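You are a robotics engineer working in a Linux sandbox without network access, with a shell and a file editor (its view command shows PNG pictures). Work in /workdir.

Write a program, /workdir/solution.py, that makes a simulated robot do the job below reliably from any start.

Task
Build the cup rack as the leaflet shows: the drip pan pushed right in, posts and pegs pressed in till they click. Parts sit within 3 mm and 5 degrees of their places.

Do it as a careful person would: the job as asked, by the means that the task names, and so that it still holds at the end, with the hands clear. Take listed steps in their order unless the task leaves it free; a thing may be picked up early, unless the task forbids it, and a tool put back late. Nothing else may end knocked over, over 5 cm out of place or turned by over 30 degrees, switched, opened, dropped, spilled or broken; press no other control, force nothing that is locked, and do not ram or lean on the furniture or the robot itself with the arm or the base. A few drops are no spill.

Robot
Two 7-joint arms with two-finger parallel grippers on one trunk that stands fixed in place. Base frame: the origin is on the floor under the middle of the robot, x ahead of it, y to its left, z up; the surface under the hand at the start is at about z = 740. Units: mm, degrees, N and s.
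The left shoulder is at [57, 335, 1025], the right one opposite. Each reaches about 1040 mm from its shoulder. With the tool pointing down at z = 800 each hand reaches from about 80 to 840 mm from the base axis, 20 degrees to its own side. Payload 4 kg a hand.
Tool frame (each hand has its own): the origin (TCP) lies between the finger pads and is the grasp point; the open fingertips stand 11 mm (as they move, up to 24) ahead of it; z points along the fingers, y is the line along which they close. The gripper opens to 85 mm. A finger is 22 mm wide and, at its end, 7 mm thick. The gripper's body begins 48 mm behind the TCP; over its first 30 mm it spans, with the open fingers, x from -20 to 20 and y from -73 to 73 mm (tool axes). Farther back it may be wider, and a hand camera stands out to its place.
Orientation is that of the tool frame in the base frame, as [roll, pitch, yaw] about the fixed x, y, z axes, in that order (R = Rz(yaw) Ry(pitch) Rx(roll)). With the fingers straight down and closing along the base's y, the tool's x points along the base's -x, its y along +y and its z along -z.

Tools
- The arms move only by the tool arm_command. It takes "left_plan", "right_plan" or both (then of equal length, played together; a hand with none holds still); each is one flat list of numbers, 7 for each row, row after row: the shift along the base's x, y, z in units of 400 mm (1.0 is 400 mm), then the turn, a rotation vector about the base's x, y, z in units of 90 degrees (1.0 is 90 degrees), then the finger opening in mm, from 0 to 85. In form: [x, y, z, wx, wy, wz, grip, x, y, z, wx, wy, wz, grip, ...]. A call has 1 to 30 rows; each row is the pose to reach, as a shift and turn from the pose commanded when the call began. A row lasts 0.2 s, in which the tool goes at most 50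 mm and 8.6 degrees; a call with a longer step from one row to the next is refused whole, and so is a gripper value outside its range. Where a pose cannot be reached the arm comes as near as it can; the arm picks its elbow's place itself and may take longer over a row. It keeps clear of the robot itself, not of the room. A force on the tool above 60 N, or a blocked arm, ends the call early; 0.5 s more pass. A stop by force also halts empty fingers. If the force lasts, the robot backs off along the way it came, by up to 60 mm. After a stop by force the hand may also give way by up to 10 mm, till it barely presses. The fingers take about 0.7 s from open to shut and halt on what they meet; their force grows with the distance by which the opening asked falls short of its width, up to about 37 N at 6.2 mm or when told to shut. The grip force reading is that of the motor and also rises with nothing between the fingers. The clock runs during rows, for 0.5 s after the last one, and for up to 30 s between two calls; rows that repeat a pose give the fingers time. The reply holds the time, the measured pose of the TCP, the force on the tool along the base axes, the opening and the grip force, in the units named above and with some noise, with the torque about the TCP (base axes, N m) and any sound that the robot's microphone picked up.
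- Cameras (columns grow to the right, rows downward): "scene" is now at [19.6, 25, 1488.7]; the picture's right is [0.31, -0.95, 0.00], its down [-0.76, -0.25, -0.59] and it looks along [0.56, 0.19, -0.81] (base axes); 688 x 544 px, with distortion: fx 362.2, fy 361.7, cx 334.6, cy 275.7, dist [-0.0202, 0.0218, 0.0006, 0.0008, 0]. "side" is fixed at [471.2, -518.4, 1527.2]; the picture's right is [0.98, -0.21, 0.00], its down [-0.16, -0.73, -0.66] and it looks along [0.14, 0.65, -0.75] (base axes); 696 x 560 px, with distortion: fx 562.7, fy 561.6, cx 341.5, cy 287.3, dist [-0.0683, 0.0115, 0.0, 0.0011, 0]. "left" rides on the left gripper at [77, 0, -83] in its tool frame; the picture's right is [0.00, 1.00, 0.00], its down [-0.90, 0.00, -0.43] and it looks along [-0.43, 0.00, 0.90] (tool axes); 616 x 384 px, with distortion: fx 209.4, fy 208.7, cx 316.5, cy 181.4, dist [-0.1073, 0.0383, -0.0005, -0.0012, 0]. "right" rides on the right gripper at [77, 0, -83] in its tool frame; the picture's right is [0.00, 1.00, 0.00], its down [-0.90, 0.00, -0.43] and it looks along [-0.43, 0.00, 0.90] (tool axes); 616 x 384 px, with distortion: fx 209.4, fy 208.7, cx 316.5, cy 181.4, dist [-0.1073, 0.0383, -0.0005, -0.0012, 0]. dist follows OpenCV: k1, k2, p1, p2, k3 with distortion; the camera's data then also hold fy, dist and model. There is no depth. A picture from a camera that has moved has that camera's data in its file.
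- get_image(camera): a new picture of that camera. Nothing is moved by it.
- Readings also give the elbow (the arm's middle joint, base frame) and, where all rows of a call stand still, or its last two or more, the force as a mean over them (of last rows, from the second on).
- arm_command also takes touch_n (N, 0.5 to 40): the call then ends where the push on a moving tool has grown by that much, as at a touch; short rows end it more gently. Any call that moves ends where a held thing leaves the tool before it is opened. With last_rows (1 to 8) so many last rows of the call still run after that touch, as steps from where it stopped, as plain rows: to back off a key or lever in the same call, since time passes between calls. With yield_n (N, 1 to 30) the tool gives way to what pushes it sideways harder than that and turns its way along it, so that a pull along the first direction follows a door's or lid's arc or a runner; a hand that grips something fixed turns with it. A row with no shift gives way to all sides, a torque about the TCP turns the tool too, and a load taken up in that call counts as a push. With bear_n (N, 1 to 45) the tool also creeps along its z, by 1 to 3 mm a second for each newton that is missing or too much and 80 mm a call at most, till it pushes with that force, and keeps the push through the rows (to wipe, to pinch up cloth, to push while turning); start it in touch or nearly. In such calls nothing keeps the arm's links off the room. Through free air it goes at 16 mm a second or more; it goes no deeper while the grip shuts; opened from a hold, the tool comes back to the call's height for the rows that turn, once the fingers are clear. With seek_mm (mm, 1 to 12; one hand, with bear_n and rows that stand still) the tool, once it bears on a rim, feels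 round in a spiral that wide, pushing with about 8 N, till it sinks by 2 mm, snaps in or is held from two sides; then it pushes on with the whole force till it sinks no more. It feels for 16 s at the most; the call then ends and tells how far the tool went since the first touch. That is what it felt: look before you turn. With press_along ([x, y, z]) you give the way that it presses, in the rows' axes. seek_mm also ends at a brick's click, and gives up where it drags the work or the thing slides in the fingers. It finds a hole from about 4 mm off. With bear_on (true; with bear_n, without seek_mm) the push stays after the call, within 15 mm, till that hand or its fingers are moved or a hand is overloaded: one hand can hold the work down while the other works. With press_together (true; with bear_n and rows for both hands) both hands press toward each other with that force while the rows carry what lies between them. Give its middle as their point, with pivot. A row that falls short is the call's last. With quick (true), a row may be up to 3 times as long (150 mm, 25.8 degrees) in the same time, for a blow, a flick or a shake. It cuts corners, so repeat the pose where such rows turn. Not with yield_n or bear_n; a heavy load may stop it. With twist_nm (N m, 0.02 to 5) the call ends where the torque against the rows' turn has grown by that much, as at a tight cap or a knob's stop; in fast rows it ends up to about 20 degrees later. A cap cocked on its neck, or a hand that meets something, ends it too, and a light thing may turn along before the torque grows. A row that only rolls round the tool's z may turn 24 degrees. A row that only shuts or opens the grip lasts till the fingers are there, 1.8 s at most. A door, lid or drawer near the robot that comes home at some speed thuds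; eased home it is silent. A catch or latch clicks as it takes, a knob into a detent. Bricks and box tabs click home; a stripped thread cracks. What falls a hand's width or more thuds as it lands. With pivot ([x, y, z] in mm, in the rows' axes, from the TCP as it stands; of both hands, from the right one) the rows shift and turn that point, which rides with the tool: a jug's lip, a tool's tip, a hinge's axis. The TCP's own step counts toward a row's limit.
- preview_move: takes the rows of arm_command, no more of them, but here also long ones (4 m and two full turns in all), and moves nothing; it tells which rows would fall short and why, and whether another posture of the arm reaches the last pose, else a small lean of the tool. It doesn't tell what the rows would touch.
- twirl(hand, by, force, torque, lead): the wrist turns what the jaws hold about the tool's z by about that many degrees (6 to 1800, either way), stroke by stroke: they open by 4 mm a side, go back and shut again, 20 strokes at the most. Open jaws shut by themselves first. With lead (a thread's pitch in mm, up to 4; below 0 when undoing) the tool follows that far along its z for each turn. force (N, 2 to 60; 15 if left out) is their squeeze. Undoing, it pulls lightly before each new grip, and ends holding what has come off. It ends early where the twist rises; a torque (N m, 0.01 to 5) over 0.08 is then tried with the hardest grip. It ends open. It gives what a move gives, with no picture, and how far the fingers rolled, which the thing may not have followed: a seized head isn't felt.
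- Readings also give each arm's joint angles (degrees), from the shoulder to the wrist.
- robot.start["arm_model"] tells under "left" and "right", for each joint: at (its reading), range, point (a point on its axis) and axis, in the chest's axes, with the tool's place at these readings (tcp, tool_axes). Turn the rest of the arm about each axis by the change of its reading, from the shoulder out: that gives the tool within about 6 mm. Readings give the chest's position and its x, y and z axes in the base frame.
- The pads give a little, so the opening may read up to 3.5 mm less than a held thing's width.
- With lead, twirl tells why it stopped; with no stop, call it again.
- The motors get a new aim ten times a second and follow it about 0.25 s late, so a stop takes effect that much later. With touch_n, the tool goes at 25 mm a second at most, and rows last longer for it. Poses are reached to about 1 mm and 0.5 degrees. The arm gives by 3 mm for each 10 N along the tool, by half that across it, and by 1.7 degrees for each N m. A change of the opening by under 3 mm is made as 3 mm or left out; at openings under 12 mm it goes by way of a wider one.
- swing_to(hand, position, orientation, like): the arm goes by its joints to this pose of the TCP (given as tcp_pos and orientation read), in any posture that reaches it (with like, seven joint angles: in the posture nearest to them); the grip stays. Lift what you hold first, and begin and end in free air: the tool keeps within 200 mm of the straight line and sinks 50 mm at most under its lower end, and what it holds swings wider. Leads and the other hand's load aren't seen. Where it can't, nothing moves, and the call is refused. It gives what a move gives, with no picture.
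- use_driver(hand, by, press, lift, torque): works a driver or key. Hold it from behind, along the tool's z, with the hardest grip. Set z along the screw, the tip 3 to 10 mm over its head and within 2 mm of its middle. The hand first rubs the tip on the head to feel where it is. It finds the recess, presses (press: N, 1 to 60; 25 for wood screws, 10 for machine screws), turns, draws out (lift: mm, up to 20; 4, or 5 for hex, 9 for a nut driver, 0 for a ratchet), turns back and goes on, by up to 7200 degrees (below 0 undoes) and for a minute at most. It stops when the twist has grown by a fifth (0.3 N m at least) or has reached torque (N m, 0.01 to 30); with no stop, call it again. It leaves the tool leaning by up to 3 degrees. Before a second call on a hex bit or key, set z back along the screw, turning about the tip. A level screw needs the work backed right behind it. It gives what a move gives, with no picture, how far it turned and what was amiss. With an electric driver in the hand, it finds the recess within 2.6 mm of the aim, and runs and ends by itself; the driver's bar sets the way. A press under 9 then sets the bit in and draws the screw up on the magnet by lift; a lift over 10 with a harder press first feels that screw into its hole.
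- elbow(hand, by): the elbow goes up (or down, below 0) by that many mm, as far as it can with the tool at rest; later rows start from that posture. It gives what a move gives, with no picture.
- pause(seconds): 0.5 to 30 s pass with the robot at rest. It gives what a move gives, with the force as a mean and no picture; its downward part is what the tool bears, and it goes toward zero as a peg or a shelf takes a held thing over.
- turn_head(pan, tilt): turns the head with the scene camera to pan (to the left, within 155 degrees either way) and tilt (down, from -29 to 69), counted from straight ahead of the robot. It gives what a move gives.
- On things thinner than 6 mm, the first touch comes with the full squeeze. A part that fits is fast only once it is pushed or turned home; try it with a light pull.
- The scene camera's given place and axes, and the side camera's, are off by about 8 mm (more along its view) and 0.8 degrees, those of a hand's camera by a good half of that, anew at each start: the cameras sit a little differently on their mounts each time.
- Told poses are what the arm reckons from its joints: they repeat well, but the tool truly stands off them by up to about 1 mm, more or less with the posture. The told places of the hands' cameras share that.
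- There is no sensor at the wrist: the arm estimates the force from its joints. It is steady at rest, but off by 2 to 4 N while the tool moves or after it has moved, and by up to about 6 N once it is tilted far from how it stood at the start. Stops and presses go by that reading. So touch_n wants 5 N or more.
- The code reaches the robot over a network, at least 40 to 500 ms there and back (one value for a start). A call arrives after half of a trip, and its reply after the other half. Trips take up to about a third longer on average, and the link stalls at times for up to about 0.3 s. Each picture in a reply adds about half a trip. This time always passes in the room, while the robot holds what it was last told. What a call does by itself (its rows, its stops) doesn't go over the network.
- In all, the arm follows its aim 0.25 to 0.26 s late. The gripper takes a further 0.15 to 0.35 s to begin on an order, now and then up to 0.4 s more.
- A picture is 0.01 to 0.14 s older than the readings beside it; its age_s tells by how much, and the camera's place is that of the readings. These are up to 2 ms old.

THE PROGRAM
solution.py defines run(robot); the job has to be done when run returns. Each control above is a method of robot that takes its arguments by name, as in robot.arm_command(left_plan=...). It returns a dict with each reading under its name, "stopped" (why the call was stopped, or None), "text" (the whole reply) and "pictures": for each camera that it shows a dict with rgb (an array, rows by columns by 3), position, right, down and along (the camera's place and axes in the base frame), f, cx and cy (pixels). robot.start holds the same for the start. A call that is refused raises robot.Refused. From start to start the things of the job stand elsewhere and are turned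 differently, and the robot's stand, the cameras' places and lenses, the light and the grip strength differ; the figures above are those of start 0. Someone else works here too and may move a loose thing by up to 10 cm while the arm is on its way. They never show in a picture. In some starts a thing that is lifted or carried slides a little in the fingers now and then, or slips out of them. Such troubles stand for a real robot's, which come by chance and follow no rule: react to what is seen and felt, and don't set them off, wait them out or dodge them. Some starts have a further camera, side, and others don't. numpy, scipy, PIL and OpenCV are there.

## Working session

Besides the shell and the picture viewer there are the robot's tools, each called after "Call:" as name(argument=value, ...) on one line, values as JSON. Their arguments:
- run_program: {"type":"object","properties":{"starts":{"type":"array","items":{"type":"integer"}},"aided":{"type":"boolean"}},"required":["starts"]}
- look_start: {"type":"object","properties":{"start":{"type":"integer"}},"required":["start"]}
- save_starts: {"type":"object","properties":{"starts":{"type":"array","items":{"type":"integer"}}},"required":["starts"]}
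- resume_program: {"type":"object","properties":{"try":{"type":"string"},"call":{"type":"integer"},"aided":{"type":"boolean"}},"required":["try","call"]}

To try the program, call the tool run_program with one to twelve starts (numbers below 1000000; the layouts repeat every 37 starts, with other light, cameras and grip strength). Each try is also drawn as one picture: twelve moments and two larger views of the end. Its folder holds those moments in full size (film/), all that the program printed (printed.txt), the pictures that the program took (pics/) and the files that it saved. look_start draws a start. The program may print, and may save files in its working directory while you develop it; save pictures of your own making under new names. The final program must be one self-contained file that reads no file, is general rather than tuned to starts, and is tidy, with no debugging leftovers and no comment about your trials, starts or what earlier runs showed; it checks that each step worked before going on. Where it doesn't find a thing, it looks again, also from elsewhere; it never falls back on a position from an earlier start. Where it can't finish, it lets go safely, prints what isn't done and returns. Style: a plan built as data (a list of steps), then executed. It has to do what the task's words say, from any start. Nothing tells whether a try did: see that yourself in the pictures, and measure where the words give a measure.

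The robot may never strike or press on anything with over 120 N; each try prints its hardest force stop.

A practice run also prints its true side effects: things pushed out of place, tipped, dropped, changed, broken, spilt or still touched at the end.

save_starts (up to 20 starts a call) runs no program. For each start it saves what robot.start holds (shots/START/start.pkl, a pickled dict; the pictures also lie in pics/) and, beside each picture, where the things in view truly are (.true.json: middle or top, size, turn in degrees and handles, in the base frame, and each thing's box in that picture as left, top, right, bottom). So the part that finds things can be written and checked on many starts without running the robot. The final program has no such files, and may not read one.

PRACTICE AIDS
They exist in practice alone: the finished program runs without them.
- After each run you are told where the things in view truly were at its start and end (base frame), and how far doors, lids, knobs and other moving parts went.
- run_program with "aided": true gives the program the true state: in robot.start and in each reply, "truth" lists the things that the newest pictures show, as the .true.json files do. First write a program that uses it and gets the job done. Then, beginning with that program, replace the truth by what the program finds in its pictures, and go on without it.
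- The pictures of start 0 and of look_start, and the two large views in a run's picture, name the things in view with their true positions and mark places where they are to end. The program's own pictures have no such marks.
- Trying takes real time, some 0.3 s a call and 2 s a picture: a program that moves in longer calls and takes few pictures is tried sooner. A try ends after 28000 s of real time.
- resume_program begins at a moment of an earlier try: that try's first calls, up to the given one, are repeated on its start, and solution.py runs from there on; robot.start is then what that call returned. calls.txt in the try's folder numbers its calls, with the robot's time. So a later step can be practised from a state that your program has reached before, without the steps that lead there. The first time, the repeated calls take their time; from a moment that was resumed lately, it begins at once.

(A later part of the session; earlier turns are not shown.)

```bash
cd /workdir && cat src/i_work.py | cut -c1-260
```

```text
# ----------------------------------------------------------------------------
# Looking, fetching and fitting
# ----------------------------------------------------------------------------

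# Where the left hand looks down from (x, y, yaw); the right one mirrors it.
SURVEY = [(380, 230, 0), (620, 280, 0), (660, 250, 90), (600, 540, 90), (690, 300, 180), (600, 560, 270),
          (580, 220, 270)]
SURVEY_HEIGHT = 1010.0
PARKED = (440, 620, 1040)
TOLERANCE = 2.3, 4.5        # how far (mm, degrees) a part may be seen off its seat
# Where round a mouth a part is tried; between the lists the hand looks again.
SPOTS = [[(radius * np.cos(a), radius * np.sin(a), 0) for a in np.linspace(0, 2 * np.pi, count, False)]
         for radius, count in ((0, 1), (0, 1), (1.8, 5), (3.6, 8))]


class Setback(Exception):
    """Something did not go as it should; the step may be tried again."""


class Worker:
    def __init__(self, robot):
        self.robot = robot
        self.arms = [Arm(robot, name) for name in ("left", "right")]
        self.bench = Bench()
        self.origin = None          # pose and host of the part in hand, before it was taken
        self.dropped_at = None
        self.chance = np.random.default_rng(0)

    # Looking

    def survey(self):
        """Both hands look the table over, and everything on it is found anew."""
        views = []
        for arm in self.arms:
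            if self.bench.things and arm.tool[2, 3] < SURVEY_HEIGHT - 20:
                x, y, yaw = SURVEY[0]
                self.travel(arm, at(x, arm.side * y, SURVEY_HEIGHT, yaw) @ DOWN)
        for x, y, yaw in SURVEY:
            paths = {}
            for arm in self.arms:
                arm.grip = FULL_OPENING
                paths[arm] = rows_along(arm.sweep(at(x, arm.side * y, SURVEY_HEIGHT, arm.side * yaw) @ DOWN))
            follow(paths)
            views += [arm.look() for arm in self.arms]
        if not self.bench.things:
            self.calibrate(views)
        self.bench.update(views)
        if self.bench.lacking():
            self.bench.update(views + self.look_round())

    def look_round(self):
        """Close pictures from several sides of a place where something that is lacking may be."""
        spots = [thing.pose[:2, 3] for thing in self.bench.missing] + [self.chance.uniform((400, -300), (850, 550))]
        spot = spots[self.chance.integers(len(spots))] if self.dropped_at is None else self.dropped_at[:2]
        note("look round", spot, [k.name for k in self.bench.lacking()])
        arm, views, self.dropped_at = min(self.arms, key=lambda arm: norm(spot - arm.pivots[1, :2])), [], None
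        self.make_way(arm)
        for yaw in self.chance.uniform(0, 72) + np.arange(0, 360, 72):
            poses = np.array([at(*spot, TABLE + 110, yaw) @ pose((-back, 0, 0), (0, -lean, 0)) @ DOWN
                              for back in (40, 110, 180) for lean in (0, 20)])
            lifts = np.maximum(0, lift_needed(arm, poses, self.bench.heights(), 40))
            poses[:, 2, 3] += lifts
            costs = reach_costs(arm, poses) + lifts / 10 + np.linalg.norm(poses[:, :2, 3] - spot, axis=1) / 30
            if costs.min() < NO_WAY:
                self.travel(arm, poses[costs.argmin()])
                views.append(arm.look())
        return views

    def calibrate(self, views):
        for arm in self.arms:
            arm.wood = wood_chroma([view for view in views if view.arm is arm])
        rough, space = Bench(), colour_space(views, 12)
        rough.top = table_top(space)
        rough.take_stock(views, space, list(KIT)[:5], rough=True)
        if rough.things:
            calibrate(views, solids(rough.things))

    def in_sight(self, arm, thing, tool):
        """How much of a thing's edges the hand's camera would see from this pose."""
        view, others = arm.preview(tool), self.bench.near(thing.pose[:3, 3], [thing, arm.load]) + arm.carried(tool)
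        points = apply(thing.pose, view.edge_points(thing.kind.model, thing.pose, others)[0])
        return np.minimum(1, 200 / np.linalg.norm(points - view.eye, axis=1)).sum()

    def vantage(self, arm, thing, tool):
        """A free pose near this one from which the hand's camera sees the thing well."""
        poses = np.array([shifted(tool, (r * np.cos(a), r * np.sin(a), 25 + r / 3))
                          for r, ways in ((0, 1), (80, 6), (160, 8)) for a in np.linspace(0, 2 * np.pi, ways, False)])
        poses[1:, 2, 3] += np.maximum(0, lift_needed(arm, poses[1:], self.bench.heights([arm.load]), 25))
        worth = np.array([self.in_sight(arm, thing, T) for T in poses]) * (reach_costs(arm, poses) < NO_WAY)
        note("vantage", worth[0], worth.max())
        return poses[0] if worth[0] >= min(150, 0.6 * worth.max()) else poses[worth.argmax()]

    def locate(self, thing, view):
        """Corrects the place of a thing's group on the table from a new picture. Tells by how much."""
        group, before = self.bench.group(thing), thing.pose
        members = solids([thing] + [t for t in group if t is not thing and not t.on_its_way])
        others = self.bench.near(thing.pose[:3, 3], group + [view.arm.load]) + view.arm.carried(view.tool)
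        fit = fit_resting(thing.kind, members, [view], others, trust=0.06 if len(group) == 1 and not thing.step else 1)
        note("locate", thing.kind.name, fit.score, fit.change)
        if fit.score < LIKELY:
            raise Setback(f"the {thing.kind.name} is not where it was")
        self.bench.shift(thing.root, fit.motion)
        if thing.host:
            fit = self.bench.measure(thing, [view], view.arm.carried(view.tool))
            if fit.score < 0.4:
                raise Setback(f"the {thing.kind.name} is not in the {thing.host.kind.name}")
            self.bench.shift(thing, fit.pose @ inv(thing.pose))
        return max(gap(before, thing.pose))

    def check_load(self, arm, view, knocked=False):
        """Measures how the part sits in the fingers: it may have slid down, or swivelled at a knock."""
        thing, pads, fits = arm.load, view.tool @ at(z=12), []
        down = unit(view.tool[2, :3] * [-1, 0, -1]) @ view.tool[:3, :3].T
        for slide, swivel in [(by, 0) for by in (0, 2, 6, 12)] + [(0, by) for by in range(-36, 37, 6) if knocked]:
            T = turned(shifted(view.tool @ arm.hold, slide * down), swivel * pads[:3, 1], pads[:3, 3])
            spread = [0.3] * 3 + [1] * 3 if len(fits) > 3 else [0.12, 0.12, 1 if slide else 0.12] + [0.08] * 3
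            fits.append(Fit([(thing.kind.model, T)], [view], level_frame(pads), spread))
        fit = fits[np.argmax([fit.score - 0.06 * (k > 0) - 0.06 * (k > 3) for k, fit in enumerate(fits)])]
        note("hold", thing.kind.name, fits[0].score, fits.index(fit), fit.score, (inv(view.tool) @ fit.pose - arm.hold)[:3, 3], turn_of(inv(view.tool) @ fit.pose @ inv(arm.hold)), arm.opening)
        if fit.score < 0.4:
            if not knocked:
                return self.check_load(arm, view, knocked=True)
            raise Setback(f"the {thing.kind.name} is not in the fingers as it should be")
        arm.hold = inv(view.tool) @ fit.pose
        self.bench.shift(thing, fit.pose @ inv(thing.pose))

    # Moving

    def travel(self, arm, goal):
        """Goes to goal round or over everything that stands in between."""
        for attempt in range(3):
            arm.raise_elbow()
            if attempt == 2:
                arm.swing(shifted(arm.tool, (0, 0, 50)))
            arm.follow(rows_along(plan_path(arm, goal, self.bench)[0], 36 if arm.load else ROW_SHIFT))
            note("travel", arm.name, goal[:3, 3], gap(arm.tool, goal), arm.joints)
            self.expect_load(arm)
            if max(gap(arm.tool, goal)) < 4:
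                return
            if arm.reply["stopped"]:
                break
        raise Setback(f"the {arm.name} hand does not get to its place")

    def expect_load(self, arm):
        if arm.load and arm.slipped:
            self.dropped_at = apply(arm.tool @ arm.hold, arm.load.kind.model.middle)
            note("DROP", arm.load.kind.name, (arm.tool @ arm.hold)[:3, 3], self.origin[0][:3, 3])
            raise Setback(f"the {arm.load.kind.name} has slipped out of the fingers")

    def make_way(self, arm=None):
        """Takes the other hand aside."""
        for other in self.arms:
            x, y, z = PARKED
            goal = at(x, other.side * y, z, other.side * 90) @ DOWN
            if other is not arm and gap(other.tool, goal)[0] > 20:
                self.travel(other, goal)

    def lower(self, arm, goal, touch=8):
        """Goes the last bit gently. Tells how far short of goal it touched.

        The force reading wavers in motion, so a touch counts only where a second go gets no farther.
        """
        way = unit(goal[:3, 3] - arm.tool[:3, 3])
        short = (goal - arm.tool)[:3, 3] @ way
        for go in range(4):
            nearly = shifted(goal, -way * min(6, short / 2))
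            arm.follow(between(arm.tool, nearly, 5) + between(nearly, goal, 2), touch_n=touch + 2 * go)
            note("lower", goal[:3, 3] - arm.tool[:3, 3], arm.force)
            self.expect_load(arm)
            before, short = short, (goal - arm.tool)[:3, 3] @ way
            if not arm.reply["stopped"] or short < 3 or go and before - short < 2:
                break
        return short

    # Handling

    def take(self, arm, thing, grip):
        """Closes the fingers on a part."""
        self.make_way(arm)
        arm.grip = grip.opening
        for _ in range(3):
            self.travel(arm, thing.pose @ grip.pose @ HOVER)
            if self.locate(thing, arm.look()) < 6:
                break
        goal = thing.pose @ grip.pose
        arm.move(goal @ at(z=-35))
        thing.failures[arm, grip] += 10
        if self.lower(arm, goal) < 3:
            arm.set_grip(0)
            note("grip", arm.opening, arm.force, arm.reply[arm.name + "_finger_force"])
        if not -5 < arm.opening - grip.width < 3:
            self.withdraw(arm, grip.opening)
            raise Setback(f"the fingers do not get hold of the {thing.kind.name}")
        miss = inv(arm.tool) @ goal
        arm.hold = pose(miss[:3, 3] * [1, 0, 1], turn_of(miss) * [0, 1, 0]) @ grip.hold
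        arm.load, arm.slipped, arm.clicked, self.origin = thing, False, False, (thing.pose, thing.host)

    def lift(self, arm):
        thing = arm.load
        goal, thing.host, thing.step = shifted(arm.tool, thing.lift), None, None
        arm.move(goal, step=12)
        self.expect_load(arm)
        self.check_load(arm, arm.look())

    def withdraw(self, arm, opening):
        arm.set_grip(opening)
        arm.move(arm.tool @ HOVER, step=15)

    def let_go(self, arm, opening, place, host=None):
        thing, arm.load = arm.load, None
        self.bench.shift(thing, place @ inv(thing.pose))
        thing.host = host
        self.withdraw(arm, opening)

    def bring(self, leg, place):
        """Sets a part down at another place on the table."""
        arm, thing = leg.arm, leg.thing
        self.take(arm, thing, leg.grip)
        self.lift(arm)
        self.travel(arm, shifted(place @ inv(arm.hold), (0, 0, 16)))
        self.check_load(arm, arm.look())
        self.lower(arm, shifted(place @ inv(arm.hold), (0, 0, -1)), 5)
        self.let_go(arm, leg.grip.opening, place)
        thing.failures.clear()
        self.locate(thing, arm.look())

    def feel_in(self, arm, tool_at, depth, spots):
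        """Tries the part in hand at spots round a mouth, and tells whether it went in.

        tool_at(out, aside) is the tool's pose with the part that far out, and that far off its line.
        """
        out = depth
        for aside in spots:
            arm.move(tool_at(out, aside), step=10)
            short = self.lower(arm, tool_at(0, aside))
            note("enter", short, np.array(aside), arm.force, arm.clicked)
            if arm.clicked or short < min(12, depth / 2.3):
                return True
            out = max(depth, short + 4)
            arm.move(tool_at(out, aside), step=10)
        return False

    def enter(self, arm, grip, step, host, seat):
        """Brings the part in hand to the mouth of its seat, and lets it in as far as it goes lightly."""
        stop = -step.beyond if grip.firm else step.loose
        depth = norm(step.way) - stop

        def tool_at(out, aside):
            return host.pose @ pose((stop + out) * unit(step.way) + step.bias + aside) @ seat @ inv(arm.hold)

        self.travel(arm, self.vantage(arm, host, tool_at(depth, step.via)))
        view = arm.look()
        self.check_load(arm, view)
        self.locate(host, view)
        if gap(arm.tool, tool_at(depth, step.via))[0] > 40:
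            self.travel(arm, shifted(tool_at(depth, step.via), (0, 0, 25)))
        for spots in SPOTS:
            self.lower(arm, tool_at(depth, step.via))
            view = arm.look()
            self.check_load(arm, view, knocked=spots is not SPOTS[0])
            if self.in_sight(arm, host, view.tool) > 100:
                self.locate(host, view)
            if self.feel_in(arm, tool_at, depth, spots):
                return
        raise Setback(f"the {step.kind.name} does not go in")

    def press(self, arm, step, host):
        inward = (-host.pose[:3, :3] @ unit(step.way)).tolist()
        if step.press:
            arm.follow([arm.tool] * 8, bear_n=step.press, press_along=inward)
        if step.clicks and not arm.clicked:
            arm.follow([arm.tool] * 10, bear_n=42, press_along=inward)
        note("press", arm.force, arm.clicked)

    def fit_in(self, leg, step, host, seat):
        """Puts a part into its seat, or pushes on one that is on its way in, and checks where it sits."""
        arm, thing, grip = leg.arm, leg.thing, leg.grip
        self.take(arm, thing, grip)
        if thing.step is step:
            self.lower(arm, host.pose @ pose(np.divide(step.bias, 3) - (step.beyond + 0.5) * unit(step.way)) @ seat @ inv(arm.hold))
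        else:
            self.lift(arm)
            self.enter(arm, grip, step, host, seat)
        if grip.firm:
            self.press(arm, step, host)
        thing.step, thing.seat, thing.way_out = step, seat, seat[:3, :3].T @ step.way
        thing.home = step.clicks and arm.clicked
        self.let_go(arm, grip.opening, host.pose @ seat, host)
        view = arm.look()
        self.locate(host, view)
        self.judge(thing, view)

    def judge(self, thing, view):
        """Measures whether a part is home; one that sits askew is no longer taken to be on its way in."""
        fit, step = self.bench.measure(thing, [view]), thing.step
        if fit.score < 0.4:
            thing.home = False
            raise Setback(f"the {thing.kind.name} is not in its seat")
        self.bench.shift(thing, fit.pose @ inv(thing.pose))
        middle, seated = thing.kind.model.middle, inv(thing.host.pose) @ thing.pose
        miss = apply(seated, middle) - apply(thing.seat, middle)
        note("seated", thing.kind.name, fit.score, miss, gap(seated, thing.seat)[1])
        if norm(np.cross(miss, unit(step.way))) > TOLERANCE[0] or gap(seated, thing.seat)[1] > TOLERANCE[1]:
            thing.step = step if thing.home else None
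        elif miss @ unit(step.way) < TOLERANCE[0] and not step.clicks:
            thing.home = True
            self.bench.shift(thing, pose(-(miss @ unit(step.way)) * thing.host.pose[:3, :3] @ unit(step.way)))

    def put_back(self, arm):
        """Lets the part in hand down where it came from, or else at a place that is easier to reach."""
        thing, (origin, host) = arm.load, self.origin
        with contextlib.suppress(Setback):
            self.check_load(arm, arm.look(), knocked=True)
        if host:
            way_out = origin[:3, :3] @ thing.way_out

            def tool_at(out, aside):
                return shifted(origin @ inv(arm.hold), out * unit(way_out) + aside)

            self.travel(arm, tool_at(norm(way_out), (0, 0, 0)))
            self.feel_in(arm, tool_at, norm(way_out), SPOTS[0] + SPOTS[2] + SPOTS[3])
            return host
        tools = np.array([origin] + rest_places(self.bench, thing)) @ inv(arm.hold)
        cloud = self.bench.cloud([thing])
        costs = reach_costs(arm, tools) + [room_cost(T, arm.opening, cloud) + np.dot(gap(arm.tool, T), (0.05, 0.1))
                                           for T in tools]
        self.travel(arm, shifted(tools[costs.argmin()], (0, 0, 16)))
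        self.lower(arm, tools[costs.argmin()], 5)

    def recover(self):
        """Empties the hands."""
        for arm in self.arms:
            if arm.load:
                host = arm.load.host
                try:
                    if not arm.slipped and not host:
                        host = self.put_back(arm)
                except (Setback, self.robot.Refused):
                    if not arm.slipped:
                        self.lower(arm, shifted(arm.tool, (0, 0, TABLE + 25 - arm.tool[2, 3])), 5)
                finally:
                    self.let_go(arm, min(FULL_OPENING, arm.opening + 16), arm.tool @ arm.hold, host)

    # Steps

    def is_done(self, step):
        return any(thing.step is step and thing.home for thing in self.bench.things)

    def plan(self, step):
        """The easiest next leg for a step, with the host and the seats that it may lead to."""
        host = self.bench.all(step.host)[0]
        for thing in self.bench.all(step.kind):
            if thing.step is step:
                leg = plan_leg(self.bench, self.arms, thing, [[host.pose @ thing.seat]], relay=False, firm=True)
                if leg.cost < NO_WAY and thing.pushes < 2:
                    thing.pushes += 1
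                    return leg, host, [thing.seat]
                thing.step, thing.pushes = None, 0
        things = [thing for thing in self.bench.all(step.kind) if not thing.step]
        things = [thing for thing in things if thing.host is host] or things
        if not things:
            raise Setback(f"no {step.kind.name} is to be seen")
        seats = [step.seat @ twin for twin in step.kind.twins]
        goals = [[host.pose @ pose(out * unit(step.way)) @ seat for out in (norm(step.way), step.loose, 0)] for seat in seats]
        legs = [plan_leg(self.bench, self.arms, thing, goals, relay=False) for thing in things]
        if min(leg.cost for leg in legs) > RELAY:
            legs = [plan_leg(self.bench, self.arms, thing, goals) for thing in things]
        return min(legs, key=lambda leg: leg.cost), host, seats

    def place_base(self, step):
        """Clears a site for the rack and sets the base there."""
        if not self.bench.all(BASE):
            raise Setback("no base is to be seen")
        base, small = self.bench.all(BASE)[0], small_parts(self.bench)
        sites = [(cost + plan_leg(self.bench, self.arms, base, [[site]], False, small).cost, site)
                 for cost, site in rack_sites(self.bench, self.arms)]
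        if not sites:
            raise Setback("there is no room for the rack")
        cost, site = min(sites, key=lambda entry: entry[0])
        note("site", cost, site[:2, 3], yaw_of(site))
        for thing in small:
            if crowding(apply(thing.pose, thing.kind.model.corners[::4]), site[None])[0] > CLEARING:
                places = rest_places(self.bench, thing, site)
                leg = plan_leg(self.bench, self.arms, thing, [[place] for place in places], False)
                note("clear", thing.kind.name, leg.cost)
                if leg.cost < NO_WAY:
                    self.bring(leg, places[leg.goal])
        if gap(site, base.pose)[0] > 0.1:
            leg = plan_leg(self.bench, self.arms, base, [[site]], False)
            if leg.cost >= NO_WAY:
                raise Setback("there is no way to bring the base to a free site")
            self.bring(leg, site)
        base.step, base.home = step, True

    def do(self, step):
        if step.host is None:
            return self.place_base(step)
        for _ in range(6):
            leg, host, seats = self.plan(step)
            note("leg", step.kind.name, leg.cost, leg.arm.name, leg.grip.pose[:3, 3], lean_of(leg.thing.pose @ leg.grip.pose), leg.goal)
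            if leg.cost >= NO_WAY:
                break
            if leg.place is None:
                self.fit_in(leg, step, host, seats[leg.goal])
            else:
                self.bring(leg, leg.place)
            if self.is_done(step):
                return
        raise Setback(f"there is no way to bring the {step.kind.name} to its place")
```

```bash
cd /workdir && cat src/g_bench.py src/j_plan.py | cut -c1-260
```

```text
# ----------------------------------------------------------------------------
# What stands where
# ----------------------------------------------------------------------------

KIT = {TIER: 1, BASE: 1, COMB: 1, PAN: 1, HOLDER: 1, BAR: 2, POST_BLOCK: 1, DIVIDER: 1, PEG: 3, POST: 4}
SURE, LIKELY = 0.62, 0.48       # shares of a model's edges that must be found


class Thing:
    """A part, or a block that holds parts. It moves with its host, if it has one."""

    def __init__(self, kind, T, host=None):
        self.kind, self.pose, self.host = kind, T, host
        self.step, self.seat = None, None           # the step that it was put in for, and its place in the host
        self.home, self.pushes = False, 0           # whether it sits in that place; how often it was pushed on
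        self.way_out = np.array([0, 0, 36.0])       # the shift that frees it from a host, in its own frame
        self.failures = collections.Counter()       # added costs of the holds that have failed on it

    @property
    def on_its_way(self):
        return self.step is not None and not self.home

    @property
    def lift(self):
        """The shift that frees it."""
        return self.pose[:3, :3] @ self.way_out if self.host else np.array([0, 0, 22.0])

    @property
    def root(self):
        return self.host.root if self.host else self


def solids(things):
    return [(thing.kind.model, thing.pose) for thing in things]


def level_frame(T):
    return pose(T[:3, 3])


def cell_of(points):
    cells = ((points[..., :2] - GRID_CORNER) / CELL).round().astype(int)
    return tuple(np.moveaxis(np.clip(cells, 0, np.array(GRID_SIZE) - 1), -1, 0))


def fit_resting(kind, members, views, others=(), slack=0.03, trust=1.0):
    """Fits things that rest on the table as one. The first is of this kind; it is taken to have been
    mixed up if that fits better by more than trust."""
    T = members[0][1]
    fits = []
    for mixup in [np.eye(4)] + (list(kind.mixups) if trust < 1 else []):
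        swap = T @ mixup @ inv(T)
        if mixup[2, 2] < 0:         # end for end: a lying rod is turned on the table
            if T[2, 2] > 0.5:
                continue
            swap = turned(np.eye(4), (0, 0, 180), apply(T, mixup[:3, 3] / 2))
        frame = level_frame(swap @ T @ pose(kind.model.middle))
        fit = Fit([(m, swap @ U) for m, U in members], views, frame, [5, 5, slack, 0.01, 0.01, 5], (6, 4, 2, 2), others)
        fit.motion = frame @ at(*fit.change[:2], 0, fit.change[5]) @ inv(frame) @ swap
        fit.pose = fit.motion @ T
        fit.score *= colour_match(kind, fit.pose, views, [(m, fit.motion @ U) for m, U in members[1:]] + list(others))
        fits.append(fit)
    return max(fits, key=lambda fit: fit.score + trust * (fit is fits[0]))


def sheets(cells):
    """Those of the cells that belong to something as large as a leaflet."""
    cells = cv2.morphologyEx(cells.astype(np.uint8), cv2.MORPH_CLOSE, np.ones((3, 3)))
    cells = cv2.morphologyEx(cells, cv2.MORPH_OPEN, np.ones((33, 61)), borderValue=0)
    return cv2.dilate(cells, np.ones((5, 5))) > 0


class Bench:
    """The table with the things on it."""

    def __init__(self):
        self.things = []
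        self.missing = []                                   # things that are no longer where they were
        self.top = np.ones(GRID_SIZE, bool)
        self.clutter = np.full(GRID_SIZE, 400, np.float32)  # heights of all that is not of the kit

    def all(self, kind):
        return [thing for thing in self.things if thing.kind is kind]

    def group(self, thing):
        """The thing's root, and everything that moves with it."""
        return self.riders(thing.root)

    def riders(self, thing):
        """The thing, and everything that sits in it."""
        return [thing] + [rider for t in self.things if t.host is thing for rider in self.riders(t)]

    def shift(self, thing, motion):
        for rider in self.riders(thing):
            rider.pose = motion @ rider.pose

    def near(self, point, skip=()):
        return solids(t for t in self.things if t not in skip and norm((t.pose[:3, 3] - point)[:2]) < 330)

    @staticmethod
    def unpack(kind, T):
        """The things that belong together when one of this kind is found at T."""
        thing = Thing(kind, T)
        if kind is POST_BLOCK:
            return [thing] + [Thing(POST, T @ at(x, y, 4), thing) for x, y in POST_HOLES]
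        if kind is DIVIDER and T[2, 2] > 0.9:
            thing.host = Thing(DIVIDER_BLOCK, T @ at(z=-4))
            return [thing, thing.host]
        return [thing]

    def find(self, kind, views, space, members=None, rough=False):
        """The best place for one more thing of this kind, or None."""
        allowed = self.top.copy()
        for thing in self.things:
            if thing.kind not in (POST_BLOCK, DIVIDER_BLOCK):
                allowed &= ~footprint(thing.kind.model, thing.pose)
        members = members or (lambda T: solids(self.unpack(kind, T)))

        def tried(T, trust):
            seen = best_views(views, kind.model, T, 1 if rough else 4)
            return seen and fit_resting(kind, members(T), seen, self.near(T[:3, 3]), 6 if rough else 0.03, trust)

        guesses = [guess for template in kind.templates for guess in template.search(space, allowed, 14)]
        best = None
        for _, T in sorted(guesses, key=lambda guess: -guess[0]):
            fit = tried(T, 1)
            if fit and fit.score > 0.36:
                fit = tried(fit.pose, 0)
            if fit and (best is None or fit.score > best.score):
                best = fit
                if best.score > SURE:
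                    break
        if best is None or best.score < LIKELY:
            return None
        return best.pose

    def lacking(self):
        return [kind for kind, count in KIT.items() if len(self.all(kind)) < count]

    def take_stock(self, views, space, wanted=KIT, rough=False):
        """Looks for the kit's things that are not known yet."""
        for kind in wanted:
            while kind in self.lacking():
                T = self.find(kind, views, space, rough=rough)
                if T is None:
                    break
                self.things += self.unpack(kind, T)
                note("found", kind.name, T[:3, 3], yaw_of(T), T[2, :3])

    def measure(self, thing, views, others=()):
        """Fits a thing that sits in a host. One that is not home yet may be anywhere on its way in."""
        starts, spread = [thing.pose], [0.4, 0.4, 0.04, 0.4, 0.4, 0.4]
        if thing.on_its_way:
            way, (play, swivel) = np.array(thing.step.way), thing.step.play
            starts = [thing.host.pose @ pose(out * unit(way)) @ thing.seat for out in np.arange(0, norm(way), 6)]
            spread = [*np.where(way, 2, [play, play, 0.3]), swivel, swivel, swivel]
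        others = self.near(thing.pose[:3, 3], self.riders(thing)) + list(others)
        fits = [Fit([(thing.kind.model, T)], views, T @ pose(thing.kind.model.middle), spread, (4, 3, 2, 2), others)
                for T in starts]
        fits[0].score += 0.03
        for fit in fits:
            fit.score *= colour_match(thing.kind, fit.pose, views, others)
        best = max(fits, key=lambda fit: fit.score)
        note("  measure", thing.kind.name, best.score, fits.index(best), best.change)
        return best

    def update(self, views):
        """Checks that the known things are still there, and looks for all others."""
        space = colour_space(views, 36)
        self.top = table_top(space)
        for root in [thing for thing in self.things if not thing.host]:
            group = self.group(root)
            members = solids(thing for thing in group if not thing.on_its_way)
            seen = best_views(views, root.kind.model, root.pose, 4)
            fit = seen and fit_resting(root.kind, members, seen, self.near(root.pose[:3, 3], group))
            note("check", root.kind.name, fit and fit.score, fit and fit.change)
            if fit and fit.score > SURE:
                self.shift(root, fit.motion)
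                continue
            self.things = [thing for thing in self.things if thing not in group]
            if len(group) > 1 and root.kind in (BASE, POST_BLOCK):
                T = self.find(root.kind, views, space, lambda T: [(m, T @ inv(root.pose) @ U) for m, U in members])
                self.things += group
                if T is not None:
                    turned_round = T[:3, 0] @ root.pose[:3, 0] < 0
                    self.shift(root, (T @ root.kind.mixups[0] if turned_round else T) @ inv(root.pose))
            elif len(group) == 1 and root.kind in (POST_BLOCK, DIVIDER_BLOCK):
                self.things.append(root)
            else:
                self.missing.append(root)
        doubtful = [thing for thing in self.things + self.missing if thing.host and not thing.home]
        self.things, self.missing = ([t for t in things if t not in doubtful] for things in (self.things, self.missing))
        for thing in doubtful:
            if thing.kind in self.lacking() and thing.host in self.things:
                fit = self.measure(thing, best_views(views, thing.kind.model, thing.pose, 4))
                (self.things if fit.score > LIKELY else self.missing).append(thing)
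                if fit.score > LIKELY:
                    thing.pose = fit.pose
        self.take_stock(views, space)
        self.missing = [thing for thing in self.missing if thing.kind in self.lacking()]
        self.map_clutter(space)

    def map_clutter(self, space):
        """Whatever hides the wood from all sides and is not of the kit is taken to be in the way."""
        blocked = (space[WOOD] < 0.12) | (space.sum(axis=0) < 0.3)
        heights = np.cumprod(blocked | np.roll(blocked, -1, axis=0), axis=0).sum(axis=0) * LAYER
        heights = cv2.morphologyEx(heights.astype(np.float32), cv2.MORPH_OPEN, np.ones((2, 2)))
        for thing in self.things:
            heights[footprint(thing.kind.model, thing.pose, 10)] = 0
        heights[np.cumsum(self.top, axis=0) == 0] = 0       # nothing stands before the table or beside it
        heights[(np.cumsum(self.top, axis=0) <= 4) | (np.cumsum(self.top[:, ::-1], axis=1)[:, ::-1] <= 4)
                & (heights < 60)] = 0
        sheet = sheets((heights > 0) & self.top)            # these hide all behind them, but lean back
        heights[sheet] = np.minimum(heights, 2.2 * CELL * np.cumsum(sheet, axis=0))[sheet]
        by_wall = self.top & ~sheet & (np.cumsum(self.top[::-1], axis=0)[::-1] < 30)
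        for thing in self.things:                           # nor can the wood be seen between a part and the wall
            for behind in np.arange(0, thing.kind.model.high[2], 15):
                heights[by_wall & footprint(thing.kind.model, shifted(thing.pose, (behind, 0, 0)), 14)] = 0
        self.clutter = np.minimum(self.clutter, heights)

    def heights(self, skip=()):
        heights = self.clutter.copy()
        for thing in self.things:
            if thing not in skip:
                for piece in thing.kind.model.pieces:
                    under = footprint(piece, thing.pose)
                    heights[under] = np.maximum(heights[under], apply(thing.pose, piece.corners)[:, 2].max() - TABLE)
        return heights

    def cloud(self, skip=()):
        """Points on everything that the hand must keep clear of."""
        rim = self.clutter - cv2.erode(self.clutter, np.ones((3, 3)))
        points = [apply(t.pose, t.kind.model.skin) for t in self.things if t not in skip]
        for drop in np.arange(0, 280, 14):
            cells = np.argwhere(rim > drop) if drop else 2 * np.argwhere(self.clutter[::2, ::2] > 0)
            points.append(np.c_[GRID_CORNER + CELL * cells, TABLE + self.clutter[tuple(cells.T)] - drop])
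        return np.vstack(points)

# ----------------------------------------------------------------------------
# The plan, in the leaflet's order
# ----------------------------------------------------------------------------

# seat: the part's pose in its host. way: from the seat to where it enters. via: from there to where it is
# let down beside the host. bias: how far off its line it is led. play: how far (mm, degrees) it can sit
# off that line. loose: how far short of the seat it stands by itself. beyond: how far past the seat the
# hand aims. press: with how many newtons it then bears. clicks: a click must be heard.
Step = collections.namedtuple("Step", "kind host seat way via bias play loose beyond press clicks",
                              defaults=(None, None, None, (0, 0, 0), (0, 0, 0), (0.3, 0.3), 0, 0, 0, False))

PLAN = [
    Step(BASE),
    Step(PAN, BASE, PAN_SEAT, PAN_WAY, bias=(0, 0, 3.5), play=(1.5, 0.5), beyond=3),
    Step(COMB, BASE, at(0, 0, 28), (0, 0, 33), play=(1, 0.5), beyond=0.5),
    Step(HOLDER, BASE, HOLDER_SEAT, (0, 0, 27), via=(20, 0, 0), bias=(-1.3, 0, 0), play=(1.2, 1.5), beyond=0.5),
    Step(DIVIDER, HOLDER, at(3.5, 0, 4), (0, 0, 82), loose=35),
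    *[Step(POST, BASE, at(x, y, 36), (0, 0, 26), loose=4, press=30, clicks=True) for x, y in CORNERS],
    Step(TIER, BASE, at(0, 0, 141), (0, 0, 45), press=10),
    *[Step(PEG, TIER, at(x, 0, 6), (0, 0, 20), loose=4, press=25, clicks=True) for x in SOCKETS],
    *[Step(BAR, TIER, at(x, 0, 24), (0, 0, 21), press=20) for x in (108, -108)],
]
TRIES = 8       # for each step


def run(robot):
    worker, setbacks, surveyed = Worker(robot), collections.Counter(), False
    while True:
        index = next((k for k, step in enumerate(PLAN) if not worker.is_done(step)), None)
        if index is None or setbacks[index] >= TRIES:
            break
        try:
            if surveyed:
                worker.do(PLAN[index])
            else:
                worker.recover()
                worker.survey()
            surveyed = True
        except (Setback, robot.Refused) as setback:
            note("SETBACK", setback)
            setbacks[index] += 1
            surveyed = False
    try:
        worker.recover()
        worker.make_way()
    except (Setback, robot.Refused) as setback:
        print(f"While clearing the hands: {setback}")
    for step in PLAN:
        if not worker.is_done(step):
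            print(f"Not done: {step.kind.name}")
```

```bash
cd /workdir && cat src/h_routes.py | cut -c1-260; cat lg.sh sh.sh; head -90 runs/016_start0/log.txt | cut -c1-200
```

```text
# ----------------------------------------------------------------------------
# Choosing a hand, a grip and a way for each part, and a site for the rack
# ----------------------------------------------------------------------------

HOVER = at(z=-60)       # where the hand stops to look, on its way to a grip
NO_WAY = 1000.0         # the cost of what cannot be done
RELAY = 40.0            # the cost of setting a part down to take it anew
SKIM = 12.0             # how far above the bare table a load is carried
SLOPE = 2.0             # how steeply a path rises and falls
CLEARING = 22.0         # the cost of moving a small part out of the rack's way


def lean_of(tool):
    return np.degrees(np.arccos(np.clip(-tool[..., 2, 2], -1, 1)))


def reach_costs(arm, tools):
    """How awkward it is for the arm to stand at each of the tool poses, and to come and go."""
    costs = np.full(len(tools), NO_WAY)
    wrists = tools[:, :3, 3] - arm.hand_length * tools[:, :3, 2]
    maybe = np.linalg.norm(wrists - arm.pivots[1], axis=1) < arm.length
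    if maybe.any():
        ease = arm.postures(np.vstack([shifted(tools[maybe], (0, 0, 20)), tools[maybe] @ HOVER]))[1]
        ease, lean = ease.reshape(2, -1).min(axis=0), lean_of(tools[maybe])
        costs[maybe] = np.where(ease < 0, NO_WAY, np.maximum(0, 22 - ease) ** 2 / 25 + (lean / 22) ** 2.7)
    return costs


def room_cost(tool, opening, cloud):
    """How tight it is for the hand at this pose."""
    hand = hand_model(opening)
    if apply(tool, hand.corners)[:, 2].min() < TABLE:
        return NO_WAY
    points = apply(inv(tool), cloud)
    by_tips = points[:, 2] > -20
    room = min(2 * hand.clearance(points[by_tips]), hand.clearance(points[~by_tips]))
    return min(NO_WAY, max(0, 18 - room) ** 2 / 4 + 8 * max(0, 6 - room) ** 2)


def hold_costs(arms, grips, poses, cloud):
    """The cost of holding a part at each pose: rows by pose, columns by arm and grip."""
    tools = np.array([T @ grip.pose for T in poses for grip in grips])
    costs = np.array([reach_costs(arm, tools) for arm in arms]).reshape(len(arms), len(poses), len(grips))
    for i, T in enumerate(poses):
        near = cloud[np.linalg.norm(cloud[:, :2] - T[:2, 3], axis=1) < 380]
        for k in np.flatnonzero(costs[:, i].min(axis=0) < NO_WAY):
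            costs[:, i, k] += grips[k].cost + room_cost(T @ grips[k].pose, grips[k].opening, near)
    return np.hstack(costs)


def room_map(bench, skip):
    """For each cell, how far it is from any thing, and how far from the table's edges."""
    return [cv2.distanceTransform(np.pad(free, 1).astype(np.uint8), cv2.DIST_L2, 5)[1:-1, 1:-1] * CELL
            for free in (bench.heights(skip) == 0, bench.top)]


def plan_points(model, T=np.eye(4)):
    """Points all over the ground plan of a model."""
    points = apply(T, model.skin) * [1, 1, 0]
    return points[np.unique((points / 10).round(), axis=0, return_index=True)[1]]


def least(field, points, places):
    """The lowest value of a map under a set of points, for each of many poses of the set."""
    return field[cell_of(points @ places[:, :3, :3].transpose(0, 2, 1) + places[:, None, :3, 3])].min(axis=1)


def places_on_table(step, yaw_step):
    return np.array([at(x, y, TABLE, yaw) for yaw in range(0, 360, yaw_step)
                     for x in range(260, 720, step) for y in range(-260, 560, step)])


def rest_places(bench, thing, site=None):
    """Free places within easy reach where a part can be set down, turned every way; if given, off the rack's site."""
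    free, inside = room_map(bench, [thing])
    if site is not None:
        free[footprint(BASE.model, site, 80) | footprint(HOLDER.model, site @ HOLDER_SEAT, 80)
             | footprint(PAN.model, site @ pose(PAN_WAY) @ PAN_SEAT, 35)] = 0
    places, chosen = places_on_table(30, 30), []
    for rest in thing.kind.relay_rests:
        points = plan_points(thing.kind.model, rest)
        room = np.minimum(least(free, points, places), least(inside, points, places) - 15)
        worth = np.minimum(room, 70) - np.linalg.norm(places[:, :2, 3] - [430, 0], axis=1) / 8
        for same_yaw in np.split(np.arange(len(places)), 12):
            picked = []
            for k in same_yaw[np.argsort(-worth[same_yaw])]:
                if room[k] > 14 and len(picked) < 3 and all(gap(places[k], P)[0] > 110 for P in picked):
                    picked.append(places[k])
            chosen += [P @ rest for P in picked]
    return chosen


def lift_needed(arm, poses, heights, margin):
    """How much higher than each pose the hand, with its load, must be to keep a margin from everything."""
    body = [(hand_model(max(arm.opening, arm.grip)), np.eye(4))] + arm.carried(np.eye(4))
    points = np.vstack([apply(T, model.skin[::2]) for model, T in body]).astype(np.float32)
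    grown = cv2.dilate(heights, np.ones((2 * round(0.7 * margin / CELL) + 1,) * 2))
    floor = TABLE + np.where(grown > 0, grown + margin, min(margin, SKIM))
    return np.array([(floor[cell_of(moved)] - moved[:, 2]).max() for moved in (apply(T, points) for T in poses)])


def profile(arm, goal, poses, from_start, to_goal, heights):
    """The heights for poses between here and goal: a load goes as low as it can, an empty hand stays up."""
    low, margins = poses[:, 2, 3].copy(), np.array([2, 8, 14, 22])[np.digitize(np.minimum(from_start, to_goal), (14, 32, 56))]
    for margin in set(margins):
        low[margins == margin] += lift_needed(arm, poses[margins == margin], heights, margin)
    for end, distance in ((arm.tool, from_start), (goal, to_goal)):
        low = np.maximum(low, end[2, 3] - (SLOPE * np.maximum(0, distance - 16) if arm.load else np.maximum(0, distance - 130)))
    return low if arm.load else np.maximum(low, poses[:, 2, 3])


def find_way(arm, goal, sweep, heights, inside):
    """The cheapest way over a grid of places, as (cost, rows of x, y and the share of the turn)."""
    ends = np.array([arm.tool[:2, 3], goal[:2, 3]])
    spots = np.vstack([ends, np.mgrid[150:950:30, -780:880:30].reshape(2, -1).T])
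    apart = np.linalg.norm(spots[:, None] - ends, axis=2)
    near = apart.sum(axis=1) < norm(ends[0] - ends[1]) + 600
    spots, apart = spots[near], apart[near]
    shares = np.r_[0, 1, apart[2:, 0] / apart[2:].sum(axis=1)]
    poses = sweep(goal, shares)
    poses[:, :2, 3] = spots
    poses[:, 2, 3] = profile(arm, goal, poses, *apart.T, heights)
    toll = 1 + np.maximum(0, 8 - arm.postures(poses)[1]) ** 2 / 8
    if arm.load:
        corners = np.array([apply(T @ arm.hold, arm.load.kind.model.corners) for T in poses])
        middles = cell_of(corners.mean(axis=1))
        toll += (corners[..., 2].min(axis=1) - TABLE) / 20 + cv2.blur(heights, (15, 15))[middles] / 5
        toll += np.maximum(0, 90 - inside[middles]) / 10
    a, b = KDTree(spots).query_pairs(70, output_type="ndarray").T
    costs = np.linalg.norm(poses[a, :3, 3] - poses[b, :3, 3], axis=1) * (toll[a] + toll[b]) / 2 + 1
    total, onward = dijkstra(coo_matrix((costs, (a, b)), (len(spots),) * 2), False, 1, True)
    chain = [0]
    while chain[-1] != 1:
        chain.append(onward[chain[-1]])
    return total[0], np.c_[spots, shares][chain]


def plan_path(arm, goal, bench):
    """Poses that lead to goal round or over everything in between, and by how much they overstrain the arm."""
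    heights, inside = bench.heights(bench.riders(arm.load) if arm.load else ()), room_map(bench, ())[1]
    best = np.inf, None, None
    for sweep in (arm.level_sweep, arm.sweep):
        cost, way = find_way(arm, goal, sweep, heights, inside)
        counts = np.maximum(np.linalg.norm(np.diff(way[:, :2], axis=0), axis=1) / 12, np.abs(np.diff(way[:, 2])) * 50)
        way = np.vstack([np.linspace(a, b, int(n) + 1, False) for a, b, n in zip(way, way[1:], counts)] + [way[-1]])
        poses = sweep(goal, way[:, 2])
        poses[:, :2, 3] = way[:, :2]
        gone = np.cumsum([0] + [max(4, norm(step)) for step in np.diff(way[:, :2], axis=0)])
        low = profile(arm, goal, poses, gone, gone[-1] - gone, heights)
        poses[:, 2, 3] = (low - SLOPE * np.maximum(0, np.abs(gone[:, None] - gone) - 20)).max(axis=1)
        strain = max(0, 3 - arm.postures(poses)[1].min())
        if cost + 500 * strain < best[0]:
            best = cost + 500 * strain, [arm.tool, *poses, goal], strain
        note("   path", cost, strain, gone[-1], poses[:, 2, 3].max())
        if strain == 0 and gone[-1] < 1.25 * gap(arm.tool, goal)[0] + 200:
            break
    return best[1:]


def can_carry(bench, arm, thing, grip, place):
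    """Whether the arm reaches all the way, were it to carry a part by this grip."""
    arm = copy.copy(arm)
    arm.load, arm.hold, arm.opening, arm.grip = thing, grip.hold, grip.width, 0
    arm.tool = shifted(thing.pose @ grip.pose, thing.lift)
    arm.joints = arm.postures([arm.tool])[0][0]
    return plan_path(arm, shifted(place @ inv(grip.hold), (0, 0, 16)), bench)[1] < 8


Leg = collections.namedtuple("Leg", "cost thing arm grip goal place")


def plan_leg(bench, arms, thing, goals, relay=True, skip=(), firm=False):
    """The first leg of the easiest way to bring a part to one of the goals.

    A goal is a list of poses that the part passes through; a grip that is not firm stops after the
    second and leaves the rest to another. The leg ends at a goal (its number), or at a place where
    the part is set down to be taken by another grip or hand.
    """
    grips, cloud = thing.kind.grips, bench.cloud([*bench.riders(thing), *skip])
    take = hold_costs(arms, grips, [thing.pose], cloud)[0] + [thing.failures[arm, g] for arm in arms for g in grips]
    finish = hold_costs(arms, grips, [T for goal in goals for T in goal], cloud).reshape(len(goals), -1, len(take))
    regrip = NO_WAY if firm else 2 * RELAY * (finish.shape[1] > 2)
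    finish = np.where([g.firm for g in grips] * len(arms), finish.max(axis=1), finish[:, :2].max(axis=1) + regrip)
    onward, places = finish, []
    if relay and (take + finish).min() > RELAY:
        places = rest_places(bench, thing)
    if places:
        rest = hold_costs(arms, grips, places, cloud)
        for _ in range(2):
            onward = np.vstack([finish, rest + RELAY + (rest + onward.min(axis=0)).min(axis=1, keepdims=True)])
    total, ends = take + onward, [goal[0] for goal in goals] + places
    for _ in range(12):
        end, hold = np.unravel_index(total.argmin(), total.shape)
        arm, grip = arms[hold // len(grips)], grips[hold % len(grips)]
        if total[end, hold] >= NO_WAY or firm or can_carry(bench, arm, thing, grip, ends[end]):
            break
        total[:, hold] += 2 * RELAY
    if end < len(goals):
        return Leg(total[end, hold], thing, arm, grip, end, None)
    return Leg(total[end, hold], thing, arm, grip, None, ends[end])


def small_parts(bench):
    return [thing for thing in bench.things if thing.kind in (PEG, BAR) and not thing.host]


def crowding(points, sites):
    """The cost of a small part at these points, for a rack at each site: by the rack, or in the pan's lane."""
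    points = ((points - sites[:, None, :3, 3]) @ sites[:, :3, :3])[..., :2]
    rack, lane = (np.linalg.norm(np.maximum(0, np.abs(points - middle) - half), axis=2).min(axis=1)
                  for middle, half in (((13, 0), (133, 70)), ((0, -145), (87, 70))))
    return np.maximum(0, 85 - rack) ** 2 / 40 + np.maximum(0, 32 - lane) ** 2 / 10


def rack_sites(bench, arms, count=6):
    """The best places for the base as (cost, pose): free, with room for the pan, and within reach."""
    base = bench.all(BASE)[0]
    places = np.vstack([places_on_table(20, 10), base.pose[None]])
    free, inside = room_map(bench, bench.group(base) + small_parts(bench))
    body = np.vstack([plan_points(BASE.model), plan_points(HOLDER.model, HOLDER_SEAT)])
    lane = plan_points(PAN.model, pose(PAN_WAY) @ PAN_SEAT)
    tab = (pose(PAN_WAY) @ PAN_SEAT @ at(y=-67))[None, :3, 3]

    def reach(arm, points):
        distance = np.linalg.norm(points @ places[:, :2, :3].transpose(0, 2, 1) + places[:, None, :2, 3]
                                  - arm.pivots[1, :2], axis=2)
        return (np.maximum(0, np.maximum(distance - 660, 320 - distance)).max(axis=1) / 20) ** 2

    edge = least(inside, body[::3], places)
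    cost = np.where(edge < 25, NO_WAY, np.maximum(0, 100 - edge) ** 2 / 300)
    cost += np.maximum(0, 30 - least(inside, lane[::5], places)) / 3
    for points, wanted in ((body, 32), (lane, 24)):
        room = least(free, points, places)
        cost += np.where(room < 10, NO_WAY, np.maximum(0, wanted - room) ** 2 / 15)
    for thing in small_parts(bench):
        cost += np.minimum(CLEARING, crowding(apply(thing.pose, thing.kind.model.corners[::4]), places))
    cost += np.maximum(0, 260 - (places @ np.r_[tab[0], 1])[:, 0]) ** 2 / 200
    corners = np.c_[CORNERS, [0] * 4]
    for kind, points in ((PAN, tab), (HOLDER, HOLDER_SEAT[None, :3, 3]), (POST, corners), (TIER, np.zeros((1, 3)))):
        for thing in bench.all(kind)[:1]:
            nearest = min(arms, key=lambda arm: norm(thing.pose[:2, 3] - arm.pivots[1, :2]))
            cost += reach(nearest, points)
    cost[:-1] += 10
    best = []
    for k in np.argsort(cost)[:400]:
        if cost[k] < NO_WAY and len(best) < count and all(np.dot(gap(places[k], P), (1, 2)) > 50 for _, P in best):
            best.append((cost[k], places[k]))
    return best
#!/bin/bash
# lg.sh run : short story of a run
for d in runs/$1*; do echo "== $d"; grep -E "SETBACK|DROP|REFUSED|Error|DONE|site|  ! |leg " $d/log.txt | grep -v -E "'heard': 'snap'}|hand\): touch|slipped out|left the tool|sank and bears|since the first" | sed -E 's/the commanded pose is now the measured one//; s/stopped in row [0-9]+ //; s/ +/ /g; s/ [0-9]+s / /; s/\.[0-9]+//g; s/SETBACK (the )?/X /; s/there is no way to bring the (.*) to its place/no way \1/; s/None \{.(left|right) hand out of reach, approached as far as the arm can.: .row [0-9]+ /reach /' | awk '/DONE/{printf "%s ", substr($3,1,4); next} / leg /{printf "%s", "."; next} {m=$0; sub(/^#[0-9]+ /,"",m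); if (m==last) {printf "^"; next}; last=m; printf "\n  %s | ", substr($0,1,'${2:-110}')}'; echo; done
#!/bin/bash
# sh.sh run_folder from to [width] [more filter]
awk -v a=$2 -v b=$3 '{n=substr($1,2)+0} n>=a&&n<=b' runs/$1/log.txt | grep -v -E "path|elbow|out of reach.: .row 1'|${5:-check|found}" | cut -c1-${4:-175}; echo
#21 19s found upper tier [567.4 604.2 740.0] 84.74 [0.0 0.0 1.0]
#21 19s found base [547.6 247.4 740.0] -135.71 [0.0 0.0 1.0]
#21 19s found saucer comb [802.5 552.0 740.0] 21.96 [0.0 0.0 1.0]
#21 19s found drip pan [726.8 -64.6 740.0] -90.26 [0.0 0.0 1.0]
#21 19s found chopstick holder [776.7 -207.9 740.0] 82.96 [0.0 0.0 1.0]
#21 19s found upper tier [571.8 606.4 740.0] 85.01 [0.0 0.0 1.0]
#21 19s found base [552.3 249.6 740.0] -135.50 [0.0 0.0 1.0]
#21 19s found saucer comb [806.8 555.3 740.0] 21.89 [0.0 0.0 1.0]
#21 19s found drip pan [723.5 -67.4 740.0] -90.29 [0.0 0.0 1.0]
#21 19s found chopstick holder [774.0 -207.3 740.0] 83.30 [0.0 0.0 1.0]
#21 19s found carrying bar [717.4 360.4 740.0] -2.17 [0.0 0.0 1.0]
#21 19s found carrying bar [745.2 186.8 740.0] 5.29 [0.0 0.0 1.0]
#21 19s found post block [581.4 -130.1 740.0] -86.82 [0.0 0.0 1.0]
#21 19s found divider [487.6 32.8 744.0] 82.98 [0.0 0.0 1.0]
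#21 19s found peg [449.7 -57.0 749.9] -21.28 [1.0 -0.0 -0.1]
#21 19s found peg [488.6 -224.0 749.9] 119.40 [1.0 0.0 -0.1]
#21 19s found peg [477.8 -97.4 749.9] -145.53 [1.0 -0.0 -0.1]
#21 19s    path 353.59 0 211.24 835.20
#21 19s    path 292.18 0 212 835.20
#21 19s    path 264.00 0 208 817.42
#21 19s    path 376.30 0 222.18 817.42
#21 19s    path 315.06 0 208 911.42
#21 19s    path 354.74 0 211.08 911.42
#21 19s site 14.21 [400.0 120.0] -140.00
#21 19s    path 353.59 0 211.24 835.20
#21 19s    path 439.50 0 430.84 1040.00
#23 46s travel right [440.0 -620.0 1040.0] (0.65 0.33) [-35.0 23.8 3.9 77.4 -1.6 79.1 128.7]
#23 46s    path 26.66 0 204 1010.10
#24 49s travel left [577.0 194.5 853.1] (1.06 0.19) [13.1 39.2 -15.6 92.8 33.9 48.3 -92.0]
#25 49s locate base 0.86 [-0.4 0.1 0.0 -0.0 0.0 0.0]
#27 52s lower [-0.3 0.7 0.1] [-2.1 -1.4 -1.1]
#28 53s grip 2.90 [-2.8 -2.5 1.5] 32.50
#30 54s hold base 0.70 0 0.70 [1.0 0.2 0.4] [-0.3 0.1 0.2] 2.90
#30 54s       true-est [1.1 1.1 -0.2] tilt 1/0.5 yaw -0.4
#30 54s    path 353.20 0 211.99 835.17
#31 57s travel left [432.3 73.2 811.5] (0.32 0.35) [35.8 38.2 -14.3 105.9 38.1 43.3 -117.0]
#32 57s hold base 0.74 0 0.74 [0.2 0.1 0.1] [-0.2 0.0 -0.0] 2.90
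#32 57s       true-est [0.9 0.2 0.0] tilt 0/0.2 yaw -0.1
#33 59s lower [-0.4 -0.0 -1.0] [-0.7 -1.0 -1.2]
#36 62s locate base 0.85 [0.0 0.0 0.0 -0.0 0.0 -0.3]
#36 62s    DONE base true-est [1.0 1.0 0.0] tilt 0/0.0 yaw 0.3 | host None
#36 62s    path 2832.35 0 589.16 940.32
#36 62s    path 2832.35 0 589.16 940.32
#36 62s leg drip pan 60.28 right [0.0 -67.0 31.8] 0.00 0
#36 62s    path 612.61 0 561.66 1040.00
#37 70s travel left [440.0 620.0 1040.0] (0.32 0.10) [-75.1 47.4 -84.4 75.8 47.4 95.5 89.3]
#37 70s    path 666.71 0 605.22 1039.50
#38 74s travel right [656.5 -67.1 831.8] (1.34 0.33) [16.7 59.5 -19.0 51.6 17.5 71.1 147.4]
#39 74s locate drip pan 0.67 [0.6 2.3 -0.0 -0.0 -0.0 0.2]
#41 78s lower [-0.4 0.2 1.4] [-2.5 -1.1 2.6]
#42 79s grip 40.00 [-3.2 -1.3 2.4] 37.00
#44 80s hold drip pan 0.49 0 0.49 [-0.1 0.1 -0.1] [0.0 -0.0 -0.1] 40.00
#44 80s       true-est [-0.1 0.8 -0.5] tilt 0/0.2 yaw 0.2
#44 80s vantage 0.00 504.60
#44 80s    path 2772.69 0 438.63 886.25
#45 84s travel right [378.2 169.6 856.1] (1.14 0.28) [52.9 48.2 -8.8 68.9 7.0 63.2 67.8]
#46 84s hold drip pan 0.52 0 0.52 [-0.0 0.0 0.1] [0.0 -0.0 -0.0] 40.00
#46 84s       true-est [-0.2 0.4 -0.2] tilt 0/0.2 yaw 0.2
#46 84s locate base 0.64 [0.5 0.1 -0.1 -0.0 -0.0 -0.0]
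#46 84s    path 1116.36 0 208 856.80
#47 86s travel right [265.5 282.9 802.8] (0.58 0.16) [67.9 59.2 -8.3 55.6 7.5 65.4 54.4]
#48 89s lower [0.3 0.5 0.3] [-3.3 -0.3 1.1]
#49 89s hold drip pan 0.53 0 0.53 [0.2 0.1 0.3] [0.0 0.1 -0.0] 40.00
#49 89s       true-est [-0.1 0.2 -1.8] tilt 2/0.2 yaw 0.2
#51 96s lower [0.9 -0.7 -0.7] [-4.1 0.1 1.6]
#51 96s enter 1.09 [0.0 0.0 0.0] [-4.1 0.1 1.6] False
#51 96s press [-4.1 0.1 1.6] False
#54 98s locate base 0.60 [1.7 -2.5 -0.0 -0.0 -0.0 0.4]
#54 98s   measure drip pan 0.61 0 [0.1 0.0 -0.0 0.6 0.0 0.1]
#54 98s seated drip pan 0.61 [0.1 0.0 -0.0] 0.64
#54 98s    DONE drip pan true-est [0.3 1.3 0.0] tilt 0/0.6 yaw -0.2 | host true-est [0.8 0.4 0.0] tilt 0/0.0 yaw -0.1
#54 98s    path 2375.31 0 496.87 938.46
#54 98s leg saucer comb 18.50 left [-68.0 3.6 44.5] 16.00 0
#54 98s    path 861.46 0 818.55 1040.00
#55 105s travel right [440.0 -620.0 1040.0] (1.28 0.37) [-23.0 24.5 22.6 77.8 -9.3 80.0 135.3]
#56 109s elbow [-39.8 23.8 -3.8 77.5 1.8 78.6 125.8]
#56 109s    path 409.32 0 335.35 1039.40
#58 116s travel left [736.2 548.6 842.1] (0.41 0.32) [-21.4 70.6 19.7 24.5 -34.6 88.5 -81.9]
#59 116s locate saucer comb 0.88 [0.7 -0.0 0.0 0.0 -0.0 0.2]
#61 119s lower [0.5 0.3 0.3] [0.2 0.5 1.4]
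#62 120s grip 0.00 [0.3 0.6 1.5] 30.20
#64 121s hold saucer comb 0.19 0 0.19 [0.1 -0.3 0.2] [0.1 -0.0 -0.1] 0.00
#64 121s hold saucer comb 0.19 0 0.19 [0.1 -0.3 0.2] [0.1 -0.0 -0.1] 0.00
#64 121s       true-est [58.5 61.8 0.0] tilt 0/0.0 yaw 8.9
#64 121s       true-est [58.5 61.8 0.0] tilt 0/0.0 yaw 8.9
#64 121s SETBACK the saucer comb is not in the fingers as it should be
#65 121s hold saucer comb 0.18 0 0.18 [-0.1 -0.1 -0.0] [-0.0 0.0 0.0] 0.00
#65 121s       true-est [58.5 61.8 0.0] tilt 0/0.0 yaw 8.9
#65 121s    path 2.44 0 204 806.70
#66 124s travel left [743.2 532.8 800.2] (0.64 0.12) [-19.0 72.5 21.5 28.5 -36.9 83.3 -80.6]
```

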